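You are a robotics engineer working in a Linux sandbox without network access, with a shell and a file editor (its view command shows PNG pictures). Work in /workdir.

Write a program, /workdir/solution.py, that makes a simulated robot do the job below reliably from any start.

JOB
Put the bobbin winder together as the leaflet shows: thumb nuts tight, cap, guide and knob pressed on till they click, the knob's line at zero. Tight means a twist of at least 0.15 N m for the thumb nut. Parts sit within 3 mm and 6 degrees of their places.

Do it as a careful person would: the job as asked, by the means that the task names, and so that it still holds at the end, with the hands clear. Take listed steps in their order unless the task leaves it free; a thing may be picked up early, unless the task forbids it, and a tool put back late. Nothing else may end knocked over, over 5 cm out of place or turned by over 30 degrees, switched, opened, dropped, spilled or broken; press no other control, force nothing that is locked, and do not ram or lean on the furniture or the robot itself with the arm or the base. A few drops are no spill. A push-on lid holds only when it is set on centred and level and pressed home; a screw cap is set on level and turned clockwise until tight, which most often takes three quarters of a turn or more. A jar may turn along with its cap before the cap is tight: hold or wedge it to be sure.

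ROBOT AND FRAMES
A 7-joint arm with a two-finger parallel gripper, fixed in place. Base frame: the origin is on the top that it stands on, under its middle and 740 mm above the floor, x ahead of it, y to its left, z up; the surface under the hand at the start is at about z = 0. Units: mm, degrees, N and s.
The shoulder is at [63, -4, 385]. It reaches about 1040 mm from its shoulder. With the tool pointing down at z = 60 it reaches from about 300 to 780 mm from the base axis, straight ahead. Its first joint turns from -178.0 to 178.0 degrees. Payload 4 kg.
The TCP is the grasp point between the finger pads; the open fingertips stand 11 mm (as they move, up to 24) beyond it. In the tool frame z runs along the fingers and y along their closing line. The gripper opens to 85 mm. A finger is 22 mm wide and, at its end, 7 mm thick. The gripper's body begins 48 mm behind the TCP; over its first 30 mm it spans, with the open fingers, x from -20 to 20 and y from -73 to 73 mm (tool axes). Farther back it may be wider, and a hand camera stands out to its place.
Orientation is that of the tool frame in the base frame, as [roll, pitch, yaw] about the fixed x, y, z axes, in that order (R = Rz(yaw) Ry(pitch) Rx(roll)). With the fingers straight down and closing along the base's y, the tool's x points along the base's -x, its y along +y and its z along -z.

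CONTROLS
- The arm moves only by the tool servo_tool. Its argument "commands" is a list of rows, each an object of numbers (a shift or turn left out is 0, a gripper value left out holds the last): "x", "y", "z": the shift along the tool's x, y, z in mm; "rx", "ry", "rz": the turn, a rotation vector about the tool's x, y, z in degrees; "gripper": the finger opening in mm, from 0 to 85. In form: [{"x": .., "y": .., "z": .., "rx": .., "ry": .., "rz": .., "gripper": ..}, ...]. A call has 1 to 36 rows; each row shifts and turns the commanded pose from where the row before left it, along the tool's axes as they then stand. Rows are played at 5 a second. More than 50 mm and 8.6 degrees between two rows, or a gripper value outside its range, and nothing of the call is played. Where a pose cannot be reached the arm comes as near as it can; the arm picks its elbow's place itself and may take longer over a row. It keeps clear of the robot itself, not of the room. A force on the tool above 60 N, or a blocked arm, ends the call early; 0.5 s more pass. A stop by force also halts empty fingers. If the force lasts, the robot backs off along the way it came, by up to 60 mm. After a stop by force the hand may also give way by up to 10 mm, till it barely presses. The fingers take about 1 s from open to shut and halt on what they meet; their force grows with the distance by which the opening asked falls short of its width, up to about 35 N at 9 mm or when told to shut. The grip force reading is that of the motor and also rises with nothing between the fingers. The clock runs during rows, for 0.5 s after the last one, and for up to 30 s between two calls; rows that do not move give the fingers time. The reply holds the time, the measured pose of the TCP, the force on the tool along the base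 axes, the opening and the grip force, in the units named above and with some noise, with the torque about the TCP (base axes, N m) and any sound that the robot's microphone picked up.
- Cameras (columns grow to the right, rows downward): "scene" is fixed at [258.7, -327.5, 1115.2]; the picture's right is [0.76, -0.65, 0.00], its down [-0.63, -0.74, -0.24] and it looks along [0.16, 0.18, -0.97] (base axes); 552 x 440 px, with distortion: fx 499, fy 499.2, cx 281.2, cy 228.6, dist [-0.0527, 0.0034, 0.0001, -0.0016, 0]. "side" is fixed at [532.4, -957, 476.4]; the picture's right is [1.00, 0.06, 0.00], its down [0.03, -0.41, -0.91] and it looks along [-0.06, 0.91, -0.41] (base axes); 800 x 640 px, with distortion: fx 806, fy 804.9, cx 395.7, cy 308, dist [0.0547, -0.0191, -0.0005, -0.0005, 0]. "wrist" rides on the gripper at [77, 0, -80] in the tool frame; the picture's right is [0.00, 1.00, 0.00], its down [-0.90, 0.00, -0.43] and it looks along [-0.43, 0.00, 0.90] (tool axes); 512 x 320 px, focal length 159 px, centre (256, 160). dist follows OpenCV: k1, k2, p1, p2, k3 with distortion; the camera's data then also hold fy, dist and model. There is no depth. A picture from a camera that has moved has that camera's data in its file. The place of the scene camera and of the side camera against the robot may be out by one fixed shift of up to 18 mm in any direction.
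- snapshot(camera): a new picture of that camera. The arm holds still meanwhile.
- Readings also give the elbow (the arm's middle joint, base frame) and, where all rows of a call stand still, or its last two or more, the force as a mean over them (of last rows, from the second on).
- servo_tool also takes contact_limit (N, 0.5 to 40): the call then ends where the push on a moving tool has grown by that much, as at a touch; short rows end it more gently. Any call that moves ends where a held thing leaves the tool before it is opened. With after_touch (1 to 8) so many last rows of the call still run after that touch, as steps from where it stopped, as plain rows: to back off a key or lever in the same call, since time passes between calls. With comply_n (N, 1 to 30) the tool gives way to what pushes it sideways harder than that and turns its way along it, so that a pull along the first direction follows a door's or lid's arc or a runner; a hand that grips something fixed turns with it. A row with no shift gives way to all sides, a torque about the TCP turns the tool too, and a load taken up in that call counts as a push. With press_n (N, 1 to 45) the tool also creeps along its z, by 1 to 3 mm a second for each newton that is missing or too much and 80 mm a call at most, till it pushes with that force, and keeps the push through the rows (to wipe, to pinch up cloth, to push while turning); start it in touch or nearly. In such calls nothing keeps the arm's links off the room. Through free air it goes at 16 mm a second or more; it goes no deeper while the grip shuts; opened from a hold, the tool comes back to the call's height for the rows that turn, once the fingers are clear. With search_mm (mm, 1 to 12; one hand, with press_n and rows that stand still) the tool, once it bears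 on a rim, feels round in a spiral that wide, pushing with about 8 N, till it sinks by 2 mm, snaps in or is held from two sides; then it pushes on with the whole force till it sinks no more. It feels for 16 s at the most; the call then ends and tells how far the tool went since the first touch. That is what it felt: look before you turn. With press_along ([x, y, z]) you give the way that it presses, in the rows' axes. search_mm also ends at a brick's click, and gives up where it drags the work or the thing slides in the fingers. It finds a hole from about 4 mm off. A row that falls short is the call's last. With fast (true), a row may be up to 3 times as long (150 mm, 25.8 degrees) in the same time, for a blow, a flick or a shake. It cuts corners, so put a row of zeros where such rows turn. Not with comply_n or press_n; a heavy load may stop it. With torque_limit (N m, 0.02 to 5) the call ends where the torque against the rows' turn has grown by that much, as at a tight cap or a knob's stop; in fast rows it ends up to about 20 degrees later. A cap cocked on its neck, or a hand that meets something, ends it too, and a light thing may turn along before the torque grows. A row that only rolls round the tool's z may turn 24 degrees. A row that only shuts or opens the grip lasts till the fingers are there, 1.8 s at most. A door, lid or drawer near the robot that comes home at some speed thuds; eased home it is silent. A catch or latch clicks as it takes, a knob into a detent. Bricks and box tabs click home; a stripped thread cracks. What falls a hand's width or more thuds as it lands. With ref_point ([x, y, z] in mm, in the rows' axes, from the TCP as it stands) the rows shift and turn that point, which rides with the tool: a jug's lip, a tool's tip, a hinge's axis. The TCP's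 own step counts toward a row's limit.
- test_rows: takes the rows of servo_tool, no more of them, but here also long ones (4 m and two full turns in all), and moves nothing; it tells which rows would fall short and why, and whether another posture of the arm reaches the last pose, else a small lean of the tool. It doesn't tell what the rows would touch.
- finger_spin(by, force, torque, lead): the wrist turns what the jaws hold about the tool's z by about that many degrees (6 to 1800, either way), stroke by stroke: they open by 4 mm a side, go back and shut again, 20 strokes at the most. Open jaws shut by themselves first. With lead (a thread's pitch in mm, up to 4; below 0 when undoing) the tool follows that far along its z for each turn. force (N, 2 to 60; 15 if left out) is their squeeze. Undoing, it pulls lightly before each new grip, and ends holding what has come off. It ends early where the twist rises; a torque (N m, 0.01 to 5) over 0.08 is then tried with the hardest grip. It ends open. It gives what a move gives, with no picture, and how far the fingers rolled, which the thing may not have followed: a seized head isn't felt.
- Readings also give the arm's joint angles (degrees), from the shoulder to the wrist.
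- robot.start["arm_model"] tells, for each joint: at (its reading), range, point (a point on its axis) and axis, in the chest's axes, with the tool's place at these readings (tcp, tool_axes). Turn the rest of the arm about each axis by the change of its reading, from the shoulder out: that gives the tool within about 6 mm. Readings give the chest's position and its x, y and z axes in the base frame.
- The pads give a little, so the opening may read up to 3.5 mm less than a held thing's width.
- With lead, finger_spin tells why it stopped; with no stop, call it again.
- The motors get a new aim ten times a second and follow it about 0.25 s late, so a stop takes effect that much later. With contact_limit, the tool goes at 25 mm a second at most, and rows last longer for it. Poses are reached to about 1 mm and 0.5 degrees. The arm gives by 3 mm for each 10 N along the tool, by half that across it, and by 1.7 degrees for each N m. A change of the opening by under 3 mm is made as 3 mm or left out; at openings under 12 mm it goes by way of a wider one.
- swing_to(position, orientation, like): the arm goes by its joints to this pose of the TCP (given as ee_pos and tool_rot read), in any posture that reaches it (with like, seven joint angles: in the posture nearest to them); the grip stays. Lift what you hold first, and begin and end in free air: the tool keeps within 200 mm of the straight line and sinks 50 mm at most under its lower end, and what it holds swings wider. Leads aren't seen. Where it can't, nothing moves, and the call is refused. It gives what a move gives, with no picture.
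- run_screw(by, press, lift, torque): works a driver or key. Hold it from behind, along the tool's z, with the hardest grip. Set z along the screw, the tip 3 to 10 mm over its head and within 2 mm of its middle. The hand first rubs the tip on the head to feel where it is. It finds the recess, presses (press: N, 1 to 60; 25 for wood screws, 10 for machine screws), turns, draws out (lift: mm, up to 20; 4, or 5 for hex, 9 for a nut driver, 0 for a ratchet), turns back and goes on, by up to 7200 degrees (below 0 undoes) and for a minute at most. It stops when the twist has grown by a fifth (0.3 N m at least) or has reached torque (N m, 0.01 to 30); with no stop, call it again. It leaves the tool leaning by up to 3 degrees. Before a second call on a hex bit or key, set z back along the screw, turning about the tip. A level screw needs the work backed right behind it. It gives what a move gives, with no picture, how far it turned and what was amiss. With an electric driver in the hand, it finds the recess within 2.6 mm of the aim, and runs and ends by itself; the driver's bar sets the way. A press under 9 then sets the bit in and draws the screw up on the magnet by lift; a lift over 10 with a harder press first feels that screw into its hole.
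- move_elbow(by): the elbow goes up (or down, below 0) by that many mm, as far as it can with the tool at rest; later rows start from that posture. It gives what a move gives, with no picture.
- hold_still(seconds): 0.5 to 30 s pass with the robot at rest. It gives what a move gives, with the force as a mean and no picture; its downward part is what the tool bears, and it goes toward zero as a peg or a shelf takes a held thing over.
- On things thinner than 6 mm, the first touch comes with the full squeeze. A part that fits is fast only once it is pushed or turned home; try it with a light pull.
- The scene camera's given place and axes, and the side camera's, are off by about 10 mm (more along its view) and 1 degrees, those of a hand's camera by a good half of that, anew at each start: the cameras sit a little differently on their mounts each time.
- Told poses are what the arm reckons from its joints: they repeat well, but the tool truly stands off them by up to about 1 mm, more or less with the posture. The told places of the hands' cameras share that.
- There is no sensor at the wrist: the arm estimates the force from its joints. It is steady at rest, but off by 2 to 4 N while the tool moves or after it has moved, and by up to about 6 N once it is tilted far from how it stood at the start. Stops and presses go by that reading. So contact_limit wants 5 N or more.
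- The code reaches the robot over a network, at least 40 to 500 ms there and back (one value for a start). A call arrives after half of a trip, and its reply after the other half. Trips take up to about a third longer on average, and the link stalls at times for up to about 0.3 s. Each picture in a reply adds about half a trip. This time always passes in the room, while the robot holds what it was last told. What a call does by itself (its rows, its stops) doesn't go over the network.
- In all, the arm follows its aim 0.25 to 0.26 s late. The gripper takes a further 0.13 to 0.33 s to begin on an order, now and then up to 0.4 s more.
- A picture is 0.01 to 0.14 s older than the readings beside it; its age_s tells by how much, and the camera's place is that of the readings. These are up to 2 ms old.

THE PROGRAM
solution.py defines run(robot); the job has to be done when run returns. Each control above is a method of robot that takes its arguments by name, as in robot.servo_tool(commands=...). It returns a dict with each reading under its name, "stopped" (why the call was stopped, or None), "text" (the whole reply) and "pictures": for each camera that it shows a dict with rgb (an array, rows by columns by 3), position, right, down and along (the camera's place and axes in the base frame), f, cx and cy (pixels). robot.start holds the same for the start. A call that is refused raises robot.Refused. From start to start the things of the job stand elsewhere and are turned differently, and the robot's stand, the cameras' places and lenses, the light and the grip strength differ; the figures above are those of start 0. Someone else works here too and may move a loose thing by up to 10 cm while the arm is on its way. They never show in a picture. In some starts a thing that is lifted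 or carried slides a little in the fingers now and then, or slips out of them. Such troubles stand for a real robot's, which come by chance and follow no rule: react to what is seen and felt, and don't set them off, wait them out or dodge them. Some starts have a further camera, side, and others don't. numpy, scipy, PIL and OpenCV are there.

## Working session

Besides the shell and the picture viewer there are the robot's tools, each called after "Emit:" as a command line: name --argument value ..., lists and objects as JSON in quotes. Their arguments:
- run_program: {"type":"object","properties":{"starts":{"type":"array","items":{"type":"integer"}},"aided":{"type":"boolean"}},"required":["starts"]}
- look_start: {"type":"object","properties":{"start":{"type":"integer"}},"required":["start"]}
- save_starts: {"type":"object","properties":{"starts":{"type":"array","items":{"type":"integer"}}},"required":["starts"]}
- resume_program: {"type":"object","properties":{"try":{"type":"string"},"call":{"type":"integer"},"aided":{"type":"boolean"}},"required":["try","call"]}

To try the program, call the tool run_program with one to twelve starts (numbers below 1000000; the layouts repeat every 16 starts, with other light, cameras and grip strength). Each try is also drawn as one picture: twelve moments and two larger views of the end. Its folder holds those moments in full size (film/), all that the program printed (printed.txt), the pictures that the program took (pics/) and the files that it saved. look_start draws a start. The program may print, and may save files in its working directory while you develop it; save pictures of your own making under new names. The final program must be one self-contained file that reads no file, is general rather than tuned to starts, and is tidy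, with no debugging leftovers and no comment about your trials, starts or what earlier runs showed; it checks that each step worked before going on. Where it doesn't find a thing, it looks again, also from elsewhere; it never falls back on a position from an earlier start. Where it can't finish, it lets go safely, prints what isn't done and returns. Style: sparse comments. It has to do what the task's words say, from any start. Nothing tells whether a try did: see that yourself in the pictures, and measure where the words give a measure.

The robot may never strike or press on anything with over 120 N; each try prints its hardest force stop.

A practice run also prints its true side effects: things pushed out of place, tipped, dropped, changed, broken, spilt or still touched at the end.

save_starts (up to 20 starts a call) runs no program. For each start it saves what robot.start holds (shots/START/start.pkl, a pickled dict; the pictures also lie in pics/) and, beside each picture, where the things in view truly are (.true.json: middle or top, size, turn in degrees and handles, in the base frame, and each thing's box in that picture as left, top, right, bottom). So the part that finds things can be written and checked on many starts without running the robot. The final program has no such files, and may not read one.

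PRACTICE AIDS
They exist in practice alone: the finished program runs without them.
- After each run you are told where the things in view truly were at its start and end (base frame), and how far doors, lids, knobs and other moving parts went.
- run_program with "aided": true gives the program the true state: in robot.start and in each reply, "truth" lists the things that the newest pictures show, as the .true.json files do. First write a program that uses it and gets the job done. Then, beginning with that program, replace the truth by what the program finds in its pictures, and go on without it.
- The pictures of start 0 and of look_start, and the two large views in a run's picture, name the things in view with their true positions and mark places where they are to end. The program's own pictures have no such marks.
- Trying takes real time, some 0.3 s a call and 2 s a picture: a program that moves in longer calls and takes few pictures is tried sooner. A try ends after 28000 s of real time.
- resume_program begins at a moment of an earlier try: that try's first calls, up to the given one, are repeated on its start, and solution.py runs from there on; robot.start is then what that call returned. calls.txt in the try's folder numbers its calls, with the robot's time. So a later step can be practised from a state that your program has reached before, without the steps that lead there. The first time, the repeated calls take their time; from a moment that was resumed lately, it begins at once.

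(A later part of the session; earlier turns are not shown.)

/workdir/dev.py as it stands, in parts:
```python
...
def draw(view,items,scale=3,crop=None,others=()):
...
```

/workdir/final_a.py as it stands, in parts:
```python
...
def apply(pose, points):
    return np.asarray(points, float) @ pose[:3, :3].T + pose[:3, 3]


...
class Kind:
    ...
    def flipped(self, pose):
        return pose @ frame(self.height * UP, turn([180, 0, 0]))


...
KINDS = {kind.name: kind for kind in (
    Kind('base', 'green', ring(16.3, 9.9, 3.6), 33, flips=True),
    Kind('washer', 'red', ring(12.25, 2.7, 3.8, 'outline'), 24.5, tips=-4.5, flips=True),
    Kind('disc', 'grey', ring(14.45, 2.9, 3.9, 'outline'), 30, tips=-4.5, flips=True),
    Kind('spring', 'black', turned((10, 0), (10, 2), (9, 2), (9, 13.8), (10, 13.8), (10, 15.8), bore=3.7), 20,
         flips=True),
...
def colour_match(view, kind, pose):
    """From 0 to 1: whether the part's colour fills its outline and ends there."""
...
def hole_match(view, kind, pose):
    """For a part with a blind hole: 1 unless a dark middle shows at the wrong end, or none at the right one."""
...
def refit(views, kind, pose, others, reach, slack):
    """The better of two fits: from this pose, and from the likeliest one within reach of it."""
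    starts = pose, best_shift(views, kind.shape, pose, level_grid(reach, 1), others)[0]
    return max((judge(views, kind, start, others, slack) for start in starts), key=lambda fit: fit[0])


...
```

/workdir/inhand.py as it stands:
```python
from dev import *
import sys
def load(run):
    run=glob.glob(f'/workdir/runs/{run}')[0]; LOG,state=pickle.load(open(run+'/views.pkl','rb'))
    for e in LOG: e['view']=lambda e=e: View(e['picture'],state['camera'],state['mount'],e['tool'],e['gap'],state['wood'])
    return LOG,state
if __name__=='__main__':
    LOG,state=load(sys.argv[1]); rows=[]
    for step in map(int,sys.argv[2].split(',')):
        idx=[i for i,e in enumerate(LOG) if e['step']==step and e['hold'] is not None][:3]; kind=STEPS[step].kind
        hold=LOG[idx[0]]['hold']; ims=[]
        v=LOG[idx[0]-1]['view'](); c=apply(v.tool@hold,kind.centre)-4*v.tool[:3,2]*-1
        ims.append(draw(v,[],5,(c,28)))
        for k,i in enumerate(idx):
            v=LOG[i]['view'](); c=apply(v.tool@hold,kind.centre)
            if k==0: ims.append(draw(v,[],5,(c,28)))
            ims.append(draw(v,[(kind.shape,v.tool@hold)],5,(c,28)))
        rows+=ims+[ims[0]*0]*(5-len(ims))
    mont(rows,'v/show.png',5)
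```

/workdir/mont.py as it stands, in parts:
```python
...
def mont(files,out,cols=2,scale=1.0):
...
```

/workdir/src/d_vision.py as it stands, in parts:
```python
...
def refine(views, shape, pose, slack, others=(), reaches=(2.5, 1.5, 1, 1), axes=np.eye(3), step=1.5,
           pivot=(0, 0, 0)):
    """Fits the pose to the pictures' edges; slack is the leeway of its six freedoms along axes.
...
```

View /workdir/v/a.png

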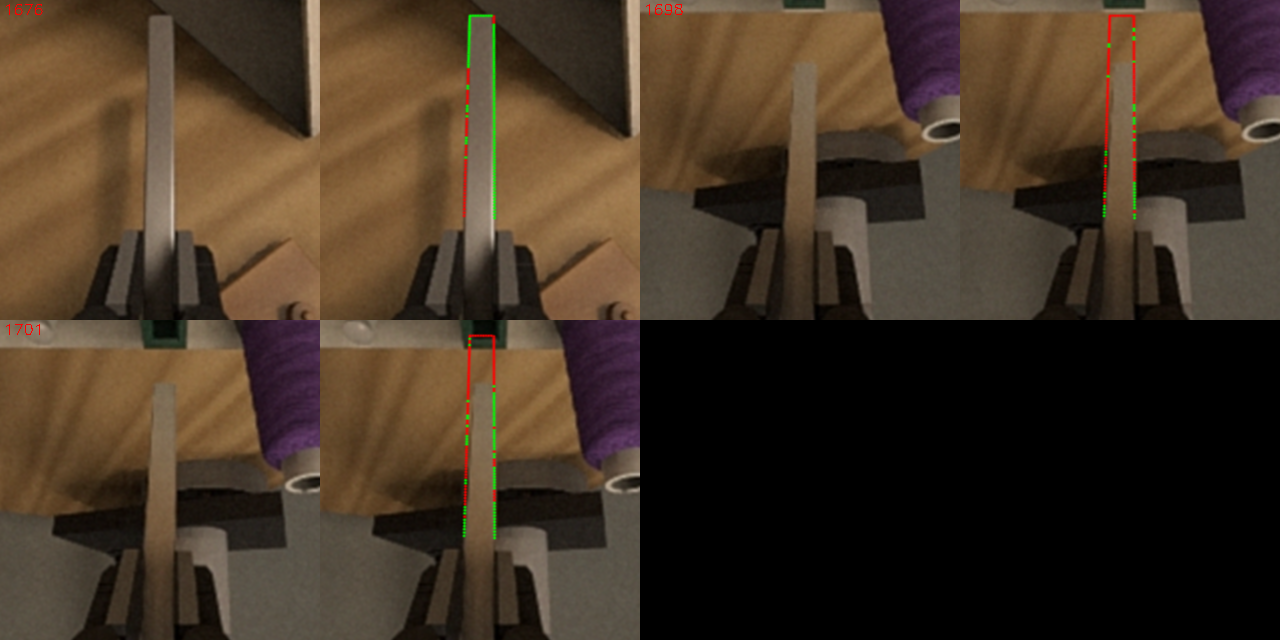

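View /workdir/v/b.png

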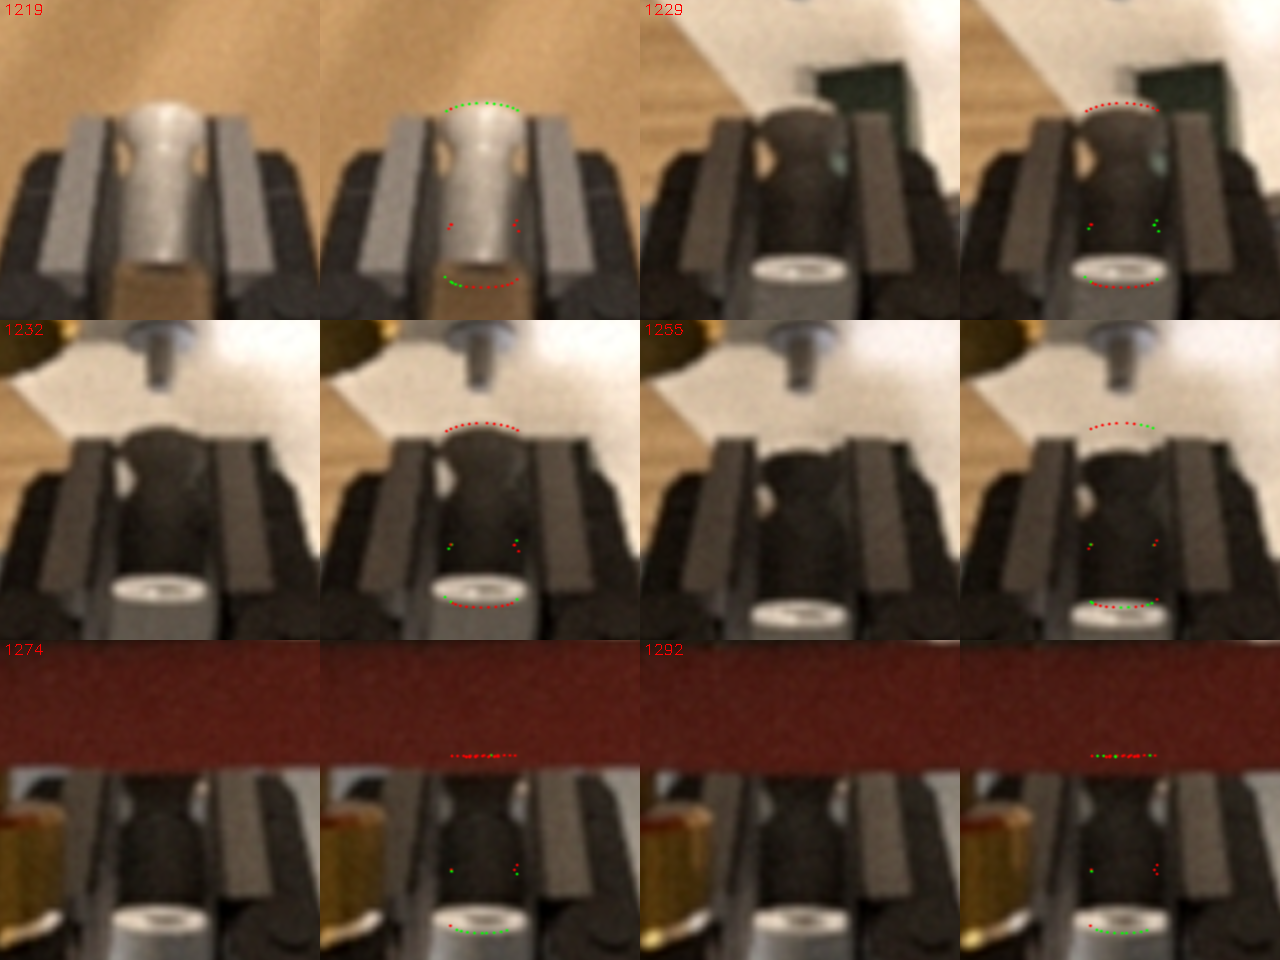

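```bash
cd /workdir; cat > t64.py <<'E'
from inhand import *
LOG,state=load('053_start237'); kind=KINDS['guide']
s=pickle.load(open(sorted(f for f in glob.glob('runs/053_start237/state_*.pkl') if float(f[-11:-4])<1200)[-1],'rb'))
pose=[o['guide'][1] for o,on,n,f in s['parts'] if n=='guide'][0]; print(pose, s['time'])
E=[e for e in LOG if 1190<e['time']<1220]; print([e['time'] for e in E])
V=[e['view']() for e in E]; ims=[]
for name,vs in (('first',V[:1]),('near',V[1:2]),('both',V[:2])):
  for p in (pose,kind.flipped(pose)):
    sc,q=refit(vs,kind,p,[],6,(2,2,.6,0,0,4)); r=refine(vs,kind.shape,q,(.3,.3,0,0,0,0))[1]
    print(name,round(sc,2),round(r,2),apply(q,kind.centre),q[:3,2],[(round(colour_match(v,kind,q),2),hole_match(v,kind,q)) for v in vs])
    if name=='both':
        for v in vs: ims+=[draw(v,[],6,(apply(pose,kind.centre),30)),draw(v,[(kind.shape,q)],6,(apply(pose,kind.centre),30))]
mont(ims,'v/a.png',4)
E
OMP_NUM_THREADS=1 python t64.py; sed -n 120,242p src/d_vision.py
```

```text
[[  -0.95    0.     -0.3   194.53]
 [  -0.3    -0.      0.95 -771.52]
 [   0.      1.      0.      7.38]
 [   0.      0.      0.      1.  ]] 1195.9
[1194.5, 1207.1, 1212.6, 1219.0]
first 0.48 0.55 [ 192.07 -764.44    7.38] [-0.31  0.95  0.  ] [(np.float64(1.0), 1.0)]
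first 0.57 0.52 [ 188.19 -754.82    7.26] [ 0.33 -0.95 -0.  ] [(np.float64(1.0), 1.0)]
near 0.52 0.53 [ 193.26 -764.52    7.41] [-0.31  0.95  0.  ] [(np.float64(0.99), 1.0)]
near 0.37 0.6 [ 190.15 -754.6     7.26] [ 0.33 -0.94 -0.  ] [(np.float64(1.0), 0.6)]
both 0.48 0.49 [ 192.92 -764.55    7.45] [-0.29  0.96  0.  ] [(np.float64(0.98), 1.0), (np.float64(0.99), 1.0)]
both 0.4 0.52 [ 189.72 -753.85    7.55] [ 0.28 -0.96 -0.  ] [(np.float64(0.98), 1.0), (np.float64(1.0), 0.6)]
        self.points, self.outer = points[seen], outer[seen]
        run = self.pixels(pose, tangents[seen] * 0.1) - self.pixels(pose)
        self.normals = run[:, ::-1] * [1, -1] / np.maximum(norm(run, axis=1), 1e-9)[:, None]

    def pixels(self, pose, offset=0.0):
        return self.view.project(apply(pose, self.points + offset))

    def gradient(self, pixels, normals, half):
        """The slope of the picture across these points, and its brightness there."""
        a, b = (sample(self.view.smooth, pixels + s * normals) for s in (half, -half))
        return norm(a - b, axis=-1) / (2 * half), norm(a + b, axis=-1) / 2 + 40

    def strength(self, poses, half):
        """For each pose, how well edges in the picture back each point up, summed."""
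        points = np.einsum('kij,nj->kni', poses[:, :3, :3], self.points) + poses[:, None, :3, 3]
        value = np.divide(*self.gradient(self.view.project(points), self.normals, half))
        return (value / (value + 0.054 / half)).sum(1)

    def find(self, pose, reach):
        """The nearest strong edge across each point: its pixel and a weight, 0 where there is none."""
        offsets = np.arange(-reach - 0.5, reach + 0.51, 0.25)
        base = self.pixels(pose)
        normals = self.normals[:, None]
        value, brightness = self.gradient(base[:, None] + offsets[:, None] * normals, normals, 0.6)
        middle, contrast = value[:, 2:-2], (value / brightness)[:, 2:-2]
        peaks = (middle >= value[:, 1:-3]) & (middle >= value[:, 3:-1]) & (contrast > 0.025)
        liked = peaks * contrast * np.exp(-(offsets[2:-2] / reach) ** 2)
        rows, best = np.arange(len(base)), liked.argmax(1) + 2
        left, top, right = (value[rows, best + k] for k in (-2, 0, 2))
        fine = np.clip(0.25 * (right - left) / np.maximum(2 * top - left - right, 1e-6), -0.3, 0.3)
        found = (peaks * contrast)[rows, best - 2]
        return base + (offsets[best] + fine)[:, None] * self.normals, found / (found + 0.06)

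    def misses(self, pose, targets):
        return ((self.pixels(pose) - targets) * self.normals).sum(1)


def agreement(weights, misses):
    """The share of the edges that were found where they should be."""
    return np.mean(np.minimum(weights / 0.5, 1) * np.exp(-(misses / 0.7) ** 2)) if len(weights) else 0.0


def outer_agreement(view, shape, pose):
    line = Outline(view, shape, pose)
    if not line.outer.any():
        return 0.0
    targets, weights = line.find(pose, 1)
    return agreement(weights[line.outer], line.misses(pose, targets)[line.outer])


def outlines(views, shape, pose, others=(), step=1.5):
    found = [Outline(view, shape, pose, others, step) for view in views]
    return [outline for outline in found if len(outline.points) >= 4]


def best_shift(views, shape, pose, shifts, others=(), step=2.5, half=0.9):
    """The shift that lays the shape's edges best on those of the pictures, and its score."""
    lines = outlines(views, shape, pose, others, step)
    if not lines:
        return pose, 0.0
    poses = np.repeat(pose[None], len(shifts), 0)
    poses[:, :3, 3] += shifts
    score = sum(line.strength(poses, half) for line in lines) / sum(len(line.points) for line in lines)
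    return poses[score.argmax()], score.max()


def level_grid(reach, step):
    ticks = np.arange(-(reach // step), reach // step + 1) * step
    return np.array([(x, y, 0) for x in ticks for y in ticks if np.hypot(x, y) <= reach + 1e-6])


def refine(views, shape, pose, slack, others=(), reaches=(2.5, 1.5, 1, 1), axes=np.eye(3), step=1.5,
           pivot=(0, 0, 0)):
    """Fits the pose to the pictures' edges; slack is the leeway of its six freedoms along axes.

    Returns the pose and its agreement with the edges.
    """
    basis = np.kron(np.eye(2), axes) * np.asarray(slack, float)
    start, back = pose @ frame(pivot), inv(frame(pivot))
    state, quality, lines = np.zeros(6), 0.0, []
    for number, reach in enumerate(reaches):
        if number < 2:
            lines = outlines(views, shape, pose, others, step)
        if not lines:
            break
        targets, weights = zip(*(line.find(pose, reach) for line in lines))
        weight = np.concatenate(weights)

        def misses(values):
            moved = nudged(start, basis @ values) @ back
            return np.concatenate([line.misses(moved, t) for line, t in zip(lines, targets)])

        miss = misses(state)
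        slope = np.stack([(misses(state + d) - miss) / 0.01 if s else 0 * miss
                          for d, s in zip(np.eye(6) * 0.01, slack)], 1)
        change = np.zeros(6)
        for _ in range(4):
            w = 2 * weight / (1 + ((miss + slope @ change) / (0.35 * reach)) ** 2)
            change = -np.linalg.solve(slope.T @ (w[:, None] * slope) + np.eye(6), slope.T @ (w * miss) + state)
        state = state + change
        pose = nudged(start, basis @ state) @ back
        quality = agreement(weight, miss + slope @ change)
    return pose, quality


def track(views, shape, pose, others, least):
    """Fits a big thing that stands on the bench, seeking ever wider if it has moved; None if that fails."""
    middle = frame(shape.middle)
    grain, best = views[0].grain(apply(pose, shape.middle)), None
    for reach, spacing, swing in ((0, 1, 0), (16, 2, 3), (120, 5, 30)):
        guesses = [best_shift(views, shape, pose @ middle @ frame(yaw=yaw) @ inv(middle), level_grid(reach, spacing),
                              others, 2 + spacing, max(0.6 * spacing / grain, 0.9))
                   for yaw in range(-swing, swing + 1, 3)]
        found = max(guesses, key=lambda guess: guess[1])[0]
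        if reach:
            found = refine(views, shape, found, (4, 4, 0, 0, 0, 2), others, (4, 3, 2), step=3, pivot=shape.middle)[0]
        found, quality = refine(views, shape, found, (1.5, 1.5, 0.6, 0, 0, 0.5), others, step=2, pivot=shape.middle)
        print('   track', len(shape.pieces), reach, round(quality, 2), (found - pose)[:3, 3].round(1), turn_of(inv(pose) @ found)[2].round(2))  #DBG
        if quality > least:
            best, least = found, quality + 0.1
            if quality > 0.55:
                break
    return best
```

View /workdir/v/a.png

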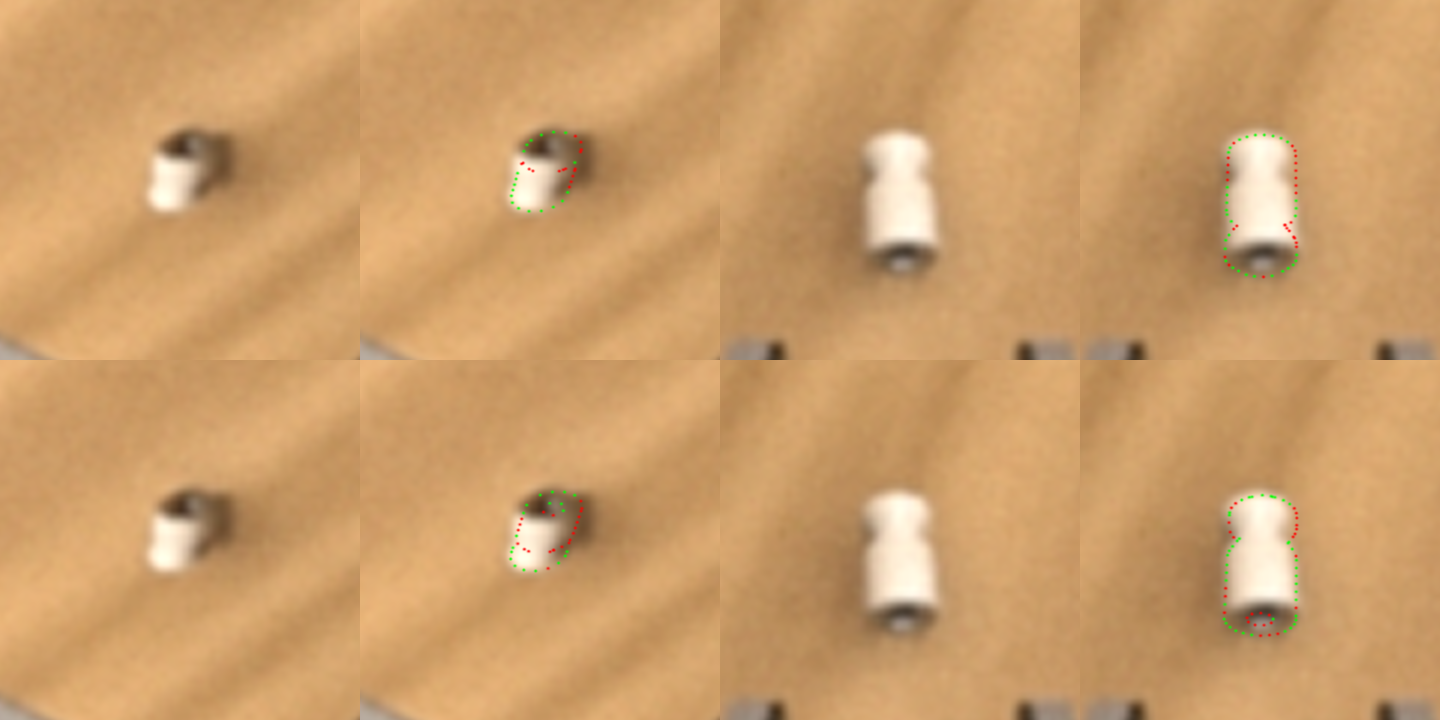

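```bash
cd /workdir; cat src/i_grasps.py
```

```text
# ---------------------------------------------------------------- planning grasps

BACK_OFF, HOVER = 75.0, 25.0


def backed(tool, distance):
    return tool @ frame([0, 0, -distance])


def tip_corners(rotation, gap):
    """The corners of a fingertip about the TCP, the lower one first."""
    corners = np.array([[-11, 0, fingertip(gap)], [11, 0, fingertip(gap)]]) @ rotation.T
    return corners[np.argsort(corners[:, 2].round(6), kind='stable')]


def level_grasp(width, height, tilt):
    """The tool's pose, camera toward +x, with its fingertips down to the origin of a thing that rises so high."""
    rotation = pointing_down(0, tilt)
    slant, rise = np.radians(max(abs(tilt), 0.01)), 0.75 * min(height, 16) if height > 3 else 0.5
    ahead = min(rise / np.tan(slant), 22 / np.cos(slant) - rise * np.tan(slant))
    offset = (ahead - rise * np.tan(slant)) / 2 * (1 if tilt >= 0 else -1)
    return frame([-offset, 0, 0] - tip_corners(rotation, width)[0], rotation)


def raising_grasp(kind, tilt):
    """The tool's pose about an upright part such that it can also lie on the side away from the fingers."""
    rotation = pointing_down(0, tilt)
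    low, high = tip_corners(rotation, kind.width)
    reach = min(kind.width / 2 - 1.5, 8) * np.sign(tilt)
    return frame([reach - high[0], 0, max(kind.tips, 1.5) - low[2]], rotation)


class Move:
    """A pose of the tool at a part, with the ways there and back and what it all costs."""

    def __init__(self, tool, pose, width, cost=0.0, play=15):
        self.tool, self.hold, self.width, self.cost = tool, inv(tool) @ pose, width, cost
        self.opening = min(width + play, 85)
        self.there = self.back = self.joints = self.stance = None
        self.checked = False

    @property
    def pose(self):
        return self.tool @ self.hold

    def carried(self, motion):
        """The same move at a part that has undergone this motion."""
        move = copy.copy(self)
        move.tool = motion @ self.tool
        move.there, move.back = (([motion @ pose for pose in way[0]], *way[1:]) for way in (self.there, self.back))
        return move


class Planner:
    """Finds ways to take a part and to set it down. With fine, it tries more and accepts less room."""

    def __init__(self, scout, part, fine=False):
        self.scout, self.arm, self.part, self.kind, self.fine = scout, scout.hand.arm, part, part.kind, fine
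        self.with_part, self.without_part = scout.space(), scout.space(part)

    def carrying_picks(self, tilts, leans=(0,), shifts=(0,)):
        """Grasps with the closing line about level; leans tip that line and shifts go across it."""
        kind, pose = self.kind, self.part.pose
        corners = apply(pose, kind.body)
        floor, height = corners[:, 2].min(), np.ptp(corners[:, 2])
        foot = np.r_[apply(pose, kind.shape.middle)[:2], floor]
        standing = abs(pose[2, 2]) > 0.98
        tips = max(kind.tips, 0.4) if self.part.on == 'nothing' else kind.tips
        tips = tips if standing else max(1.5, height / 2 - 8)
        all_round = standing and not kind.square
        first = heading(pose[:, 0 if standing else 2])
        moves = []
        for side in first + np.arange(0, 360, (5 if self.fine else 15) if all_round else 90):
            place = frame(foot, yaw=side)
            width = kind.width if all_round else np.ptp(corners @ place[:3, 1])
            if not kind.square and abs(place[:3, 1] @ pose[:3, 2]) < 0.1:
                width = kind.width
            held = pose @ frame(yaw=(side - first) * np.sign(pose[2, 2])) if all_round and not kind.period else pose
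            for tilt, lean, shift in itertools.product(tilts, (0,) if all_round else leans, shifts):
                play = 25 if height > 60 else 9 if lean or self.fine or self.part.flat else 15
                deepest = max(tips - 1, 0.4) + ((width + play) / 2 + 7) * abs(np.sin(np.radians(lean)))
                if width > 70 or lean and deepest > height / 2 - 1:
                    continue
                grasp = (frame([shift, 0, deepest if lean else tips], turn([lean, 0, 0]))
                         @ level_grasp(width, height - tips, tilt))
                cost = 0.012 * abs(tilt) + 0.008 * max(-tilt, 0) + 0.1 * abs(lean) + abs(shift) / kind.shape.radius
                cost += (abs(width - kind.width) > 4) + self.part.flat * 0.15 * min(abs(tilt - 35), abs(tilt + 35) + 10)
                moves.append(Move(place @ grasp, held, width, cost, play))
        return self.with_ways(moves)

    def turning_picks(self):
        """Grasps after which a quarter turn about the closing line brings the part nearer to upright."""
        kind, picks = self.kind, []
        shifts = (0, -4, 4, -8, 8) if kind.name == 'bar' else (0,)
        for pick in self.carrying_picks((-40, -35, 45, 50, 55), shifts=shifts):
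            pick.stance = turn(-90 * np.sign(pick.tool[2, 0]) * pick.tool[:3, 1]) @ pick.pose[:3, :3]
            before, after = (abs(r[2, 2]) if kind.flips else r[2, 2] for r in (pick.pose, pick.stance))
            if after > before + 0.5 and apply(kind.resting(pick.stance), kind.centre)[2] < max(kind.width, kind.height):
                picks.append(pick)
        return picks

    def raising_picks(self):
        """Grasps of a long, lying part that also serve to stand it up."""
        kind, pose, moves = self.kind, self.part.pose, []
        if abs(pose[2, 2]) > 0.7 or kind.height < 1.5 * kind.width:
            return []
        for pose, tilt in itertools.product([pose, kind.flipped(pose)][:1 + kind.flips], (45, -45, 35, -35, 55, -55)):
            turned_pose = pose @ frame(yaw=heading(-pose[2, :2] * np.sign(tilt)))
            moves.append(Move(turned_pose @ raising_grasp(kind, tilt), pose if kind.period else turned_pose,
                              kind.width, 0.02 * abs(abs(tilt) - 45) + 0.3 * (tilt < 0), 9 if self.fine else 15))
        return self.with_ways(moves)

    def with_ways(self, picks):
        lift = 5 if self.part.on != 'rack' else 32 if self.kind.name == 'mast' else 10
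        for pick in picks:
            lifted = shifted(pick.tool, lift * UP)
            pick.there = [backed(pick.tool, BACK_OFF), pick.tool], pick.opening, self.with_part
            pick.back = [pick.tool, lifted, backed(lifted, BACK_OFF)], pick.width, self.without_part
        return self.reachable(picks)

    def places(self, hold, width, poses, rise):
        """Ways to lower the part, so held, from this far above any of the poses."""
        moves = []
        for pose in poses:
            tool = pose @ inv(hold)
            lowest = tool[2, 3] + tip_corners(tool[:3, :3], width)[0, 2]
            above = max(0, apply(pose, self.kind.shape.corners)[:, 2].min() + 0.4 - lowest) * UP
            move = Move(shifted(tool, above), shifted(pose, above), width, play=11)
            move.there = [shifted(tool, rise * UP), move.tool], width, self.without_part
            move.back = [move.tool, backed(move.tool, BACK_OFF)], move.opening, self.without_part
            moves.append(move)
        return self.reachable(moves)

    def reachable(self, moves):
        """The moves that the arm can make from end to end, cheapest first."""
        if not moves:
            return []
        joints, costs = self.arm.postures([move.tool for move in moves])
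        for ends in ([move.back[0][-1] for move in moves], [move.there[0][0] for move in moves]):
            found, spare = self.arm.solve(np.array(ends), joints)
            costs[(spare < 1) | (abs(found - joints).max(1) > 50)] = np.inf
        for move, start, cost in zip(moves, found, costs):
            gaps = [apart(move.tool, pose) for pose in self.scout.dead_ends]
            move.joints = start
            move.cost += cost + sum(3 * np.exp(-angle / 25) for distance, angle in gaps if distance < 50)
        return sorted((move for move in moves if np.isfinite(move.cost)), key=lambda move: move.cost)

    def cheapest(self, moves):
        """The cheapest move once tight clearance is charged for; None if none is free."""
        while moves:
            move = min(moves, key=lambda move: move.cost)
            if move.checked:
                return move if np.isfinite(move.cost) else None
            move.cost, move.checked = move.cost + self.tightness(move), True
        return None

    def tightness(self, move):
        room, least = np.inf, -3.5 if self.fine else 0.0
        for poses, gap, space in (move.there, move.back):
            room = min(room, space.room_along(poses, gap, least))
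            if room < least:
                return np.inf
        start, space = move.there[0][0], self.without_part
        joint_points = self.arm.forward(move.joints[None])[1][0]
        wide = min(space.arm_room(start, joint_points), space.room(start, move.there[1]) + 5)
        return np.inf if wide < 0 else max(0, 1 - room / 4) ** 2 + max(0, 1 - wide / 30)

    def fitting(self, step, hold, width):
        """The best way to fit the part, so held, or None."""
        seat = self.scout.bench.housing @ step.seat
        poses = [seat @ frame(yaw=yaw) for yaw in range(0, 360, self.kind.period or 15)]
        return self.cheapest(self.places(hold, width, poses, step.entry - step.height + HOVER))

    def direct_pick(self, step):
        """The best pick that also serves to fit the part, or None."""
        # Tilted far back, the camera no longer sees the line on the knob in the fingers.
        tilts = [tilt for tilt in self.tilts() if tilt >= -20 or self.fine or not self.kind.lined]
        picks = self.carrying_picks(tilts) if self.part.pose[2, 2] > 0.7 else self.raising_picks()
        groups = {}
        for pick in picks:
            groups.setdefault((pick.hold.round(1) + 0.0).tobytes(), []).append(pick)
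        best, least = None, np.inf
        for moves in groups.values():
            pick = self.cheapest(moves) if moves[0].cost < least else None
            place = pick and pick.cost < least and self.fitting(step, pick.hold, pick.width)
            if place and pick.cost + place.cost < least:
                best, least = pick, pick.cost + place.cost
        return best

    def tilts(self):
        return range(-42, 64, 5) if self.fine else range(-40, 61, 5 if self.part.flat else 10)

    def spinning_pick(self):
        """A grasp of a nut on its thread, as nearly along it as the arm can."""
        kind, head = self.kind, apply(self.part.pose, [0, 0, 9])
        for slant in range(0, 13, 2):
            tools = [backed(frame(head, pointing_down(yaw, tilt)), fingertip(kind.width) - 6)
                     for yaw in range(0, 360, 15) for tilt in {slant, -slant}]
            pick = self.cheapest(self.with_ways([Move(tool, self.part.pose, kind.width) for tool in tools]))
            if pick:
                return pick
        return None

    def drag(self):
        """A way to draw the part into the open with the shut fingers on its top, or None."""
        part, moves = self.part, []
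        top = np.r_[part.centre[:2], 2 * part.centre[2] - apply(part.pose, self.kind.body)[:, 2].min()]
        way = self.scout.bench.open_side(part, self.arm.foot)
        for yaw, tilt, lean in itertools.product(range(0, 360, 20), (0, 20, -20, 40), (0, 20, -20)):
            rotation = pointing_down(yaw, tilt) @ turn([lean, 0, 0])
            tip = rotation @ [11 * np.sign(-tilt), 7 * np.sign(lean), fingertip(0)]
            move = Move(frame(top - tip, rotation), part.pose, 0, 0.02 * (abs(tilt) + abs(lean)), 0)
            end = shifted(move.tool, way)
            move.there = [backed(move.tool, BACK_OFF), move.tool], 0, self.without_part
            move.back = [move.tool, end, backed(end, BACK_OFF)], 0, self.without_part
            moves.append(move)
        return self.cheapest(self.reachable(moves))

    def pick(self, step):
        """The best pick; if it has a stance, the part is first to be set down in that."""
        kind, pose = self.kind, self.part.pose
        if self.part.on == 'pin':
            return self.spinning_pick() if step.fit == 'screw' else self.cheapest(self.carrying_picks(self.tilts()))
        pick, slender = self.direct_pick(step), kind.height > 4 * kind.width
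        if pick is None and pose[2, 2] < 0.7 and not slender:
            pick = self.staged(self.raising_picks(), np.eye(3)) or self.staged(self.turning_picks())
        # A short grasp reaches farther under the stand's plate.
        shifts = (0, -0.45 * min(kind.height, 16))[:1 + self.fine]
        if slender and pose[2, 2] < 0.7:
            shifts = (0, -30, 30, -55, 55)
        return pick or self.staged(self.carrying_picks(self.tilts(), range(-24, 25, 8), shifts), pose[:3, :3])

    def staged(self, picks, stance=None):
        """The cheapest of the picks after which the part can be set down, or None."""
        for pick in itertools.islice(self.free_ones(picks), 8):
            pick.stance = pick.stance if stance is None else stance
            if any(next(moves, None) for moves in self.stagings(pick.hold, pick.width, pick.stance, 2)):
                return pick
        return None

    def free_ones(self, moves):
        while move := self.cheapest(moves):
            moves.remove(move)
            yield move

    def stagings(self, hold, width, stance, count):
        """For each of so many clear spots, the ways to set the part down there."""
        for spot in self.scout.bench.free_spots(self.arm.foot, self.part.centre, self.part)[:count]:
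            poses = [self.kind.resting(turn([0, 0, yaw]) @ stance, spot) for yaw in range(0, 360, 20)]
            yield self.free_ones(self.places(hold, width, poses, 45))

    def staging(self, step, hold, width, stance):
        """A way to set the part down where it can well be taken again, or None."""
        fallback, later = None, copy.copy(self)
        later.with_part = self.without_part
        for moves in self.stagings(hold, width, stance, 6):
            for move in itertools.islice(moves, None if self.kind.square or stance[2, 2] < 0.7 else 1):
                fallback = fallback or move
                spot = apply(move.pose, self.kind.centre) * [1, 1, 0]
                later.part = Part({self.kind: (1, self.kind.resting(move.pose[:3, :3], spot))})
                if later.direct_pick(step) or (stance[2, 2] < 0.7 and not later.raising_picks()
                                               and later.staged(later.turning_picks())):
                    return move
        return fallback
```

```bash
cd /workdir; awk '$1>1704 && $1<1730' runs/053_start236/trace.txt | cut -c1-260; for f in runs/04[0-9]_*/log.txt runs/05[0-9]_*/log.txt; do awk -v f=$f '/^[a-z]+ t /{k=$1} /felt/{print k, $2, $4,$5,$6}' $f; done | cut -c1-40 | sort | awk '{printf "%s; ", $0} END{print ""}' | cut -c1-3000; echo; for f in runs/04[0-9]_*/log.txt runs/05[0-9]_*/log.txt; do awk -v f=$f '/^[a-z]+ t /{k=$1} /  down /{d=$2-$4; if (d<-2.4||d>2.4) print f,k, $0}' $f; done | cut -c1-120
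```

```text
1704.5 servo_tool 7 {'contact_limit': 6} [417.4, -86.4, 201.0] F [2.4, 1.0, -5.6] M [-0.02, 0.81, 0.15] gap 12.1 26.6 None [] 
1706.1 servo_tool 4 {'contact_limit': 10} [418.2, -86.6, 193.3] F [1.7, 1.1, -4.8] M [0.12, 0.79, 0.21] gap 12.1 26.9 stopped in row 4: the force on the tool changed by as much as was asked; the commanded pos [] 
1719.0 servo_tool 5 {'press_n': 10, 'press_along': [0.7095707365365208, 0.0012298180742318227, 0.7046331367445923], 'search_mm': 2} [418.2, -86.0, 166.4] F [0.9, 0.9, -4.7] M [0.3, 0.63, 0.25] gap 12.1 27.0 stopped in row 5: it sank and bears again, or is held
1720.2 hold_still 0 {'seconds': 0.5} [418.1, -85.9, 166.5] F [1.0, 0.8, -5.6] M [0.27, 0.57, 0.23] gap 12.1 26.5 None [] 
1721.7 servo_tool 1 {} [418.0, -85.9, 166.4] F [1.0, 1.0, -6.0] M [0.26, 0.54, 0.25] gap 23.2 0.0 None ['heard: thud'] 
1723.3 servo_tool 5 {} [470.2, -103.7, 216.5] F [1.3, -0.7, -4.7] M [0.32, 0.75, -0.06] gap 23.2 0.1 None [] 
1724.4 hold_still 0 {'seconds': 0.5} [470.5, -103.8, 216.8] F [1.3, -0.1, -4.6] M [0.21, 0.74, -0.02] gap 23.2 0.2 None [] 
1725.9 hold_still 0 {'seconds': 0.5} [470.5, -103.8, 216.9] F [1.3, -0.1, -4.6] M [0.21, 0.73, -0.02] gap 23.2 0.1 None [] 
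1728.0 swing_to 0 {} [461.9, -95.4, 249.8] F [-0.2, -0.1, -4.0] M [0.19, 0.25, 0.1] gap 22.9 0.1 None [] [-15, 44, 0, 78, -3, 86, -4]
1729.1 hold_still 0 {'seconds': 0.5} [462.0, -95.4, 249.9] F [-0.1, -0.1, -4.0] M [0.18, 0.26, 0.09] gap 22.9 0.1 None [] 
base -50.9 [-0.6 -0. ]; base -51.0 [-0.6 -1.3] stopped; base -51.1 [ 0.1 -0.9]; base -51.1 [0.5 0.4] stopped; base -51.2 [-0.6 1.2] stopped; base -51.2 [-1.1 3.4] stopped; base -51.3 [-0.2 -0.9] None; base -51.4 [0.8 0.9] None; base -51.5 [-0.6 1. ]; base -51.5 [-0.7 -1.2] None; base -51.5 [1.8 0.8] stopped; base -51.7 [-0.2 -0.5] None; base -51.7 [-1.9 -2. ]; bobbin -20.1 [ 0. -1.7]; bobbin -20.3 [ 1.4 -1.2]; bobbin -20.3 [-0.4 0.7] stopped; cap -8.6 [ 0.1 -0.6]; collar -29.5 [-0.8 -0.2] stopped; collar -30.1 [ 0. -0.5]; collar -30.2 [-0.1 -0.5] stopped; collar -30.3 [ 0.3 -0.2]; collar -30.3 [ 0.6 -0.5]; collar -30.4 [ 0. -1.2]; collar -30.4 [-0.4 -0.1] stopped; collar -30.5 [-0.7 0.3] None; collar -30.5 [0.3 0.2] stopped; collar -30.6 [-0.2 -0.6] stopped; collar -30.8 [-0.4 1. ]; collar -30.9 [-0.7 0.2] stopped; collar -30.9 [-1.4 0.2] None; collar -31.0 [-0. -0.5] stopped; collar -31.1 [ 0.3 -0.7]; collar -31.1 [-0.3 1.3] stopped; collar -31.2 [ 0.3 -0.7]; collar -31.2 [-0.1 -0.2] None; collar -31.2 [-0.7 -0.7] stopped; collar -31.3 [0.8 1.6] stopped; collar -31.3 [1.1 2.3] stopped; collar -31.4 [ 0.3 -1.1]; collar -31.5 [-0.7 0.4] stopped; collar -9.7 [ 1.3 -0.2]; disc -33.3 [0.4 0.1] stopped; disc -33.4 [2.6 1.7] stopped; disc -33.8 [0.4 0.1] stopped; disc -34.4 [1.3 0.8] stopped; disc -34.5 [-0.2 0.3] stopped; disc -35.0 [-0.2 -0.6] stopped; disc -35.1 [0.2 0.1] stopped; disc -35.7 [-0.3 1.1] stopped; disc -35.8 [0.6 0.6] stopped; disc -36.1 [ 0.6 -1.; disc -36.8 [-0.5 -1.1] stopped; disc -37.2 [1. 0.6] stopped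; disc -37.6 [-1. 0.2] None; disc -38.7 [2.9 1.9] None; guide -0.7 [-1.8 5.9] None; guide -1.5 [-1. -3.5] None; guide -10.0 [ 2.7 -0.7]; guide -10.0 [-0.4 0.6] None; guide -10.0 [-0.5 -1. ]; guide -10.1 [ 0.8 -0.7]; guide -2.2 [-5.6 3.3] stopped; guide -2.3 [-4.6 -0.6] None; guide -2.9 [-9. 2.5] None; guide -3.6 [4. 2.3] None; guide -4.2 [-8.7 1.9] None; guide -4.6 [1.7 1.8] None; guide -4.7 [ 1.7 -6.4]; guide -5.2 [ 3.2 -1.2]; guide -6.5 [-5. 6.9] stopped; guide -7.6 [ 0.7 -0.2]; guide -8.1 [-0.1 -0. ]; guide -8.1 [-0.2 -0.4] None; guide -8.4 [-0.2 0.3] None; guide -8.5 [-0.2 -0.6] stopped; guide -8.6 [-1.2 0.1] None; guide -8.9 [ 0.2 -0.7]; guide -8.9 [ 1.2 -0.7]; guide -9.0 [-0.2 -1.1] stopped; guide -9.1 [-0.1 0.1] stopped; guide -9.2 [ 0.2 -1.3]; guide -9.7 [ 0.9 -0.7]; guide -9.8 [-0.3 -1. ]; guide -9.9 [0.3 0.1] None; guide 1.5 [2.7 3.5] None; holder -54.6 [ 0.7 -0.3]; holder -54.8 [-0.5 -0.2] stopped; holder -54.9 [-0.3 -0.4] stopped; holder -55.1 [ 0.9 -0.9]; holder -55.3 [ 0.1 -0.4]; holder -55.7 [ 0.9 -2.; holder -56.1 [0.4 0.7] stopped; holder -56.1 [1.2 0.9] None; holder -56.2 [ 0.6 -1.7]; holder -56.7 [-0.5 0.8] None; holder -58.9 [1.1 0.1] None; holder -60.0 [1.1 0.6] None; knob -10.4 [-0.1 -0.4] None; knob -7.9 [-0. 0.] stopped; knob -8.0 [-0.1 -0.1] stopped; knob -8.0 [-0.7 1. ]; knob -8.2 [-0.1 0.7] stopped; knob -8.2 [-0.4 -0.7] stopped; knob -8.4 [-0.3 -0.8] stopped; knob -8.9 [ 0.7 -0.1]; knob -9.2 [ 0.3 -0.1]; m

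runs/041_start132/log.txt disc    down 66.7 want 71.5 [-0.2 -0.7 -0.3] 0.62
runs/041_start133/log.txt disc    down 68.7 want 73.9 [ 0.1 -0.1 -1.3] 0.65
runs/041_start136/log.txt disc    down 66.6 want 74.9 [-0.8  0.5 -3.4] 0.49
runs/041_start139/log.txt disc    down 68.4 want 74.7 [ 0.5 -1.3 -1.6] 0.69
runs/042_start140/log.txt disc    down 69.5 want 75.1 [ 0.1  0.4 -0.5] 0.75
runs/046_start153/log.txt washer    down 100.6 want 69.7 [ 1.   1.6 36.6] 0.71
runs/046_start154/log.txt mast    down 51.4 want 54.0 [ 0.4 -0.5 -2.6] 0.62
runs/046_start161/log.txt holder    down 59.2 want 63.8 [ 3.2  1.5 -3.8] 0.63
runs/050_start176/log.txt disc    down 65.4 want 71.4 [ 3.   1.5 -1.6] 0.61
runs/050_start177/log.txt holder    down 59.8 want 62.7 [ 0.3  0.8 -3.2] 0.55
runs/050_start213/log.txt disc    down 69.8 want 74.2 [ 1.   1.2 -0.2] 0.68
runs/050_start213/log.txt collar    down 72.9 want 53.9 [ 0.8  0.  18.9] 0.65
runs/052_start182/log.txt disc    down 66.7 want 71.6 [ 0.8  0.6 -0.3] 0.62
runs/052_start182/log.txt disc    down 69.1 want 74.9 [ 2.3  2.  -0.9] 0.87
runs/052_start183/log.txt disc    down 68.3 want 72.9 [0.4 0.5 1.3] 0.73
runs/052_start193/log.txt disc    down 70.1 want 74.8 [0.3 0.1 0.1] 0.86
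runs/052_start194/log.txt holder    down 59.2 want 63.1 [-0.5  1.1 -3.8] 0.52
runs/053_start189/log.txt disc    down 68.4 want 74.5 [ 0.3  1.1 -1.6] 0.78
runs/053_start230/log.txt mast    down 65.4 want 54.1 [-3.4  0.  11.4] 0.59
runs/053_start234/log.txt spring    down 91.8 want 76.6 [-2.   3.5 15.8] 0.5
runs/053_start235/log.txt disc    down 69.2 want 75.2 [-0.2 -0.7 -0.8] 0.81
runs/053_start236/log.txt cone    down 66.2 want 63.3 [1.1 0.1 3.2] 0.53
runs/053_start236/log.txt mast    down 36.9 want 53.8 [ -0.1   5.6 -17.1] 0.42
runs/053_start237/log.txt spring    down 82.6 want 76.6 [-2.6 -2.4  6.6] 0.73
runs/053_start238/log.txt disc    down 70.8 want 75.3 [ 0.4 -0.1  0.8] 0.75
```

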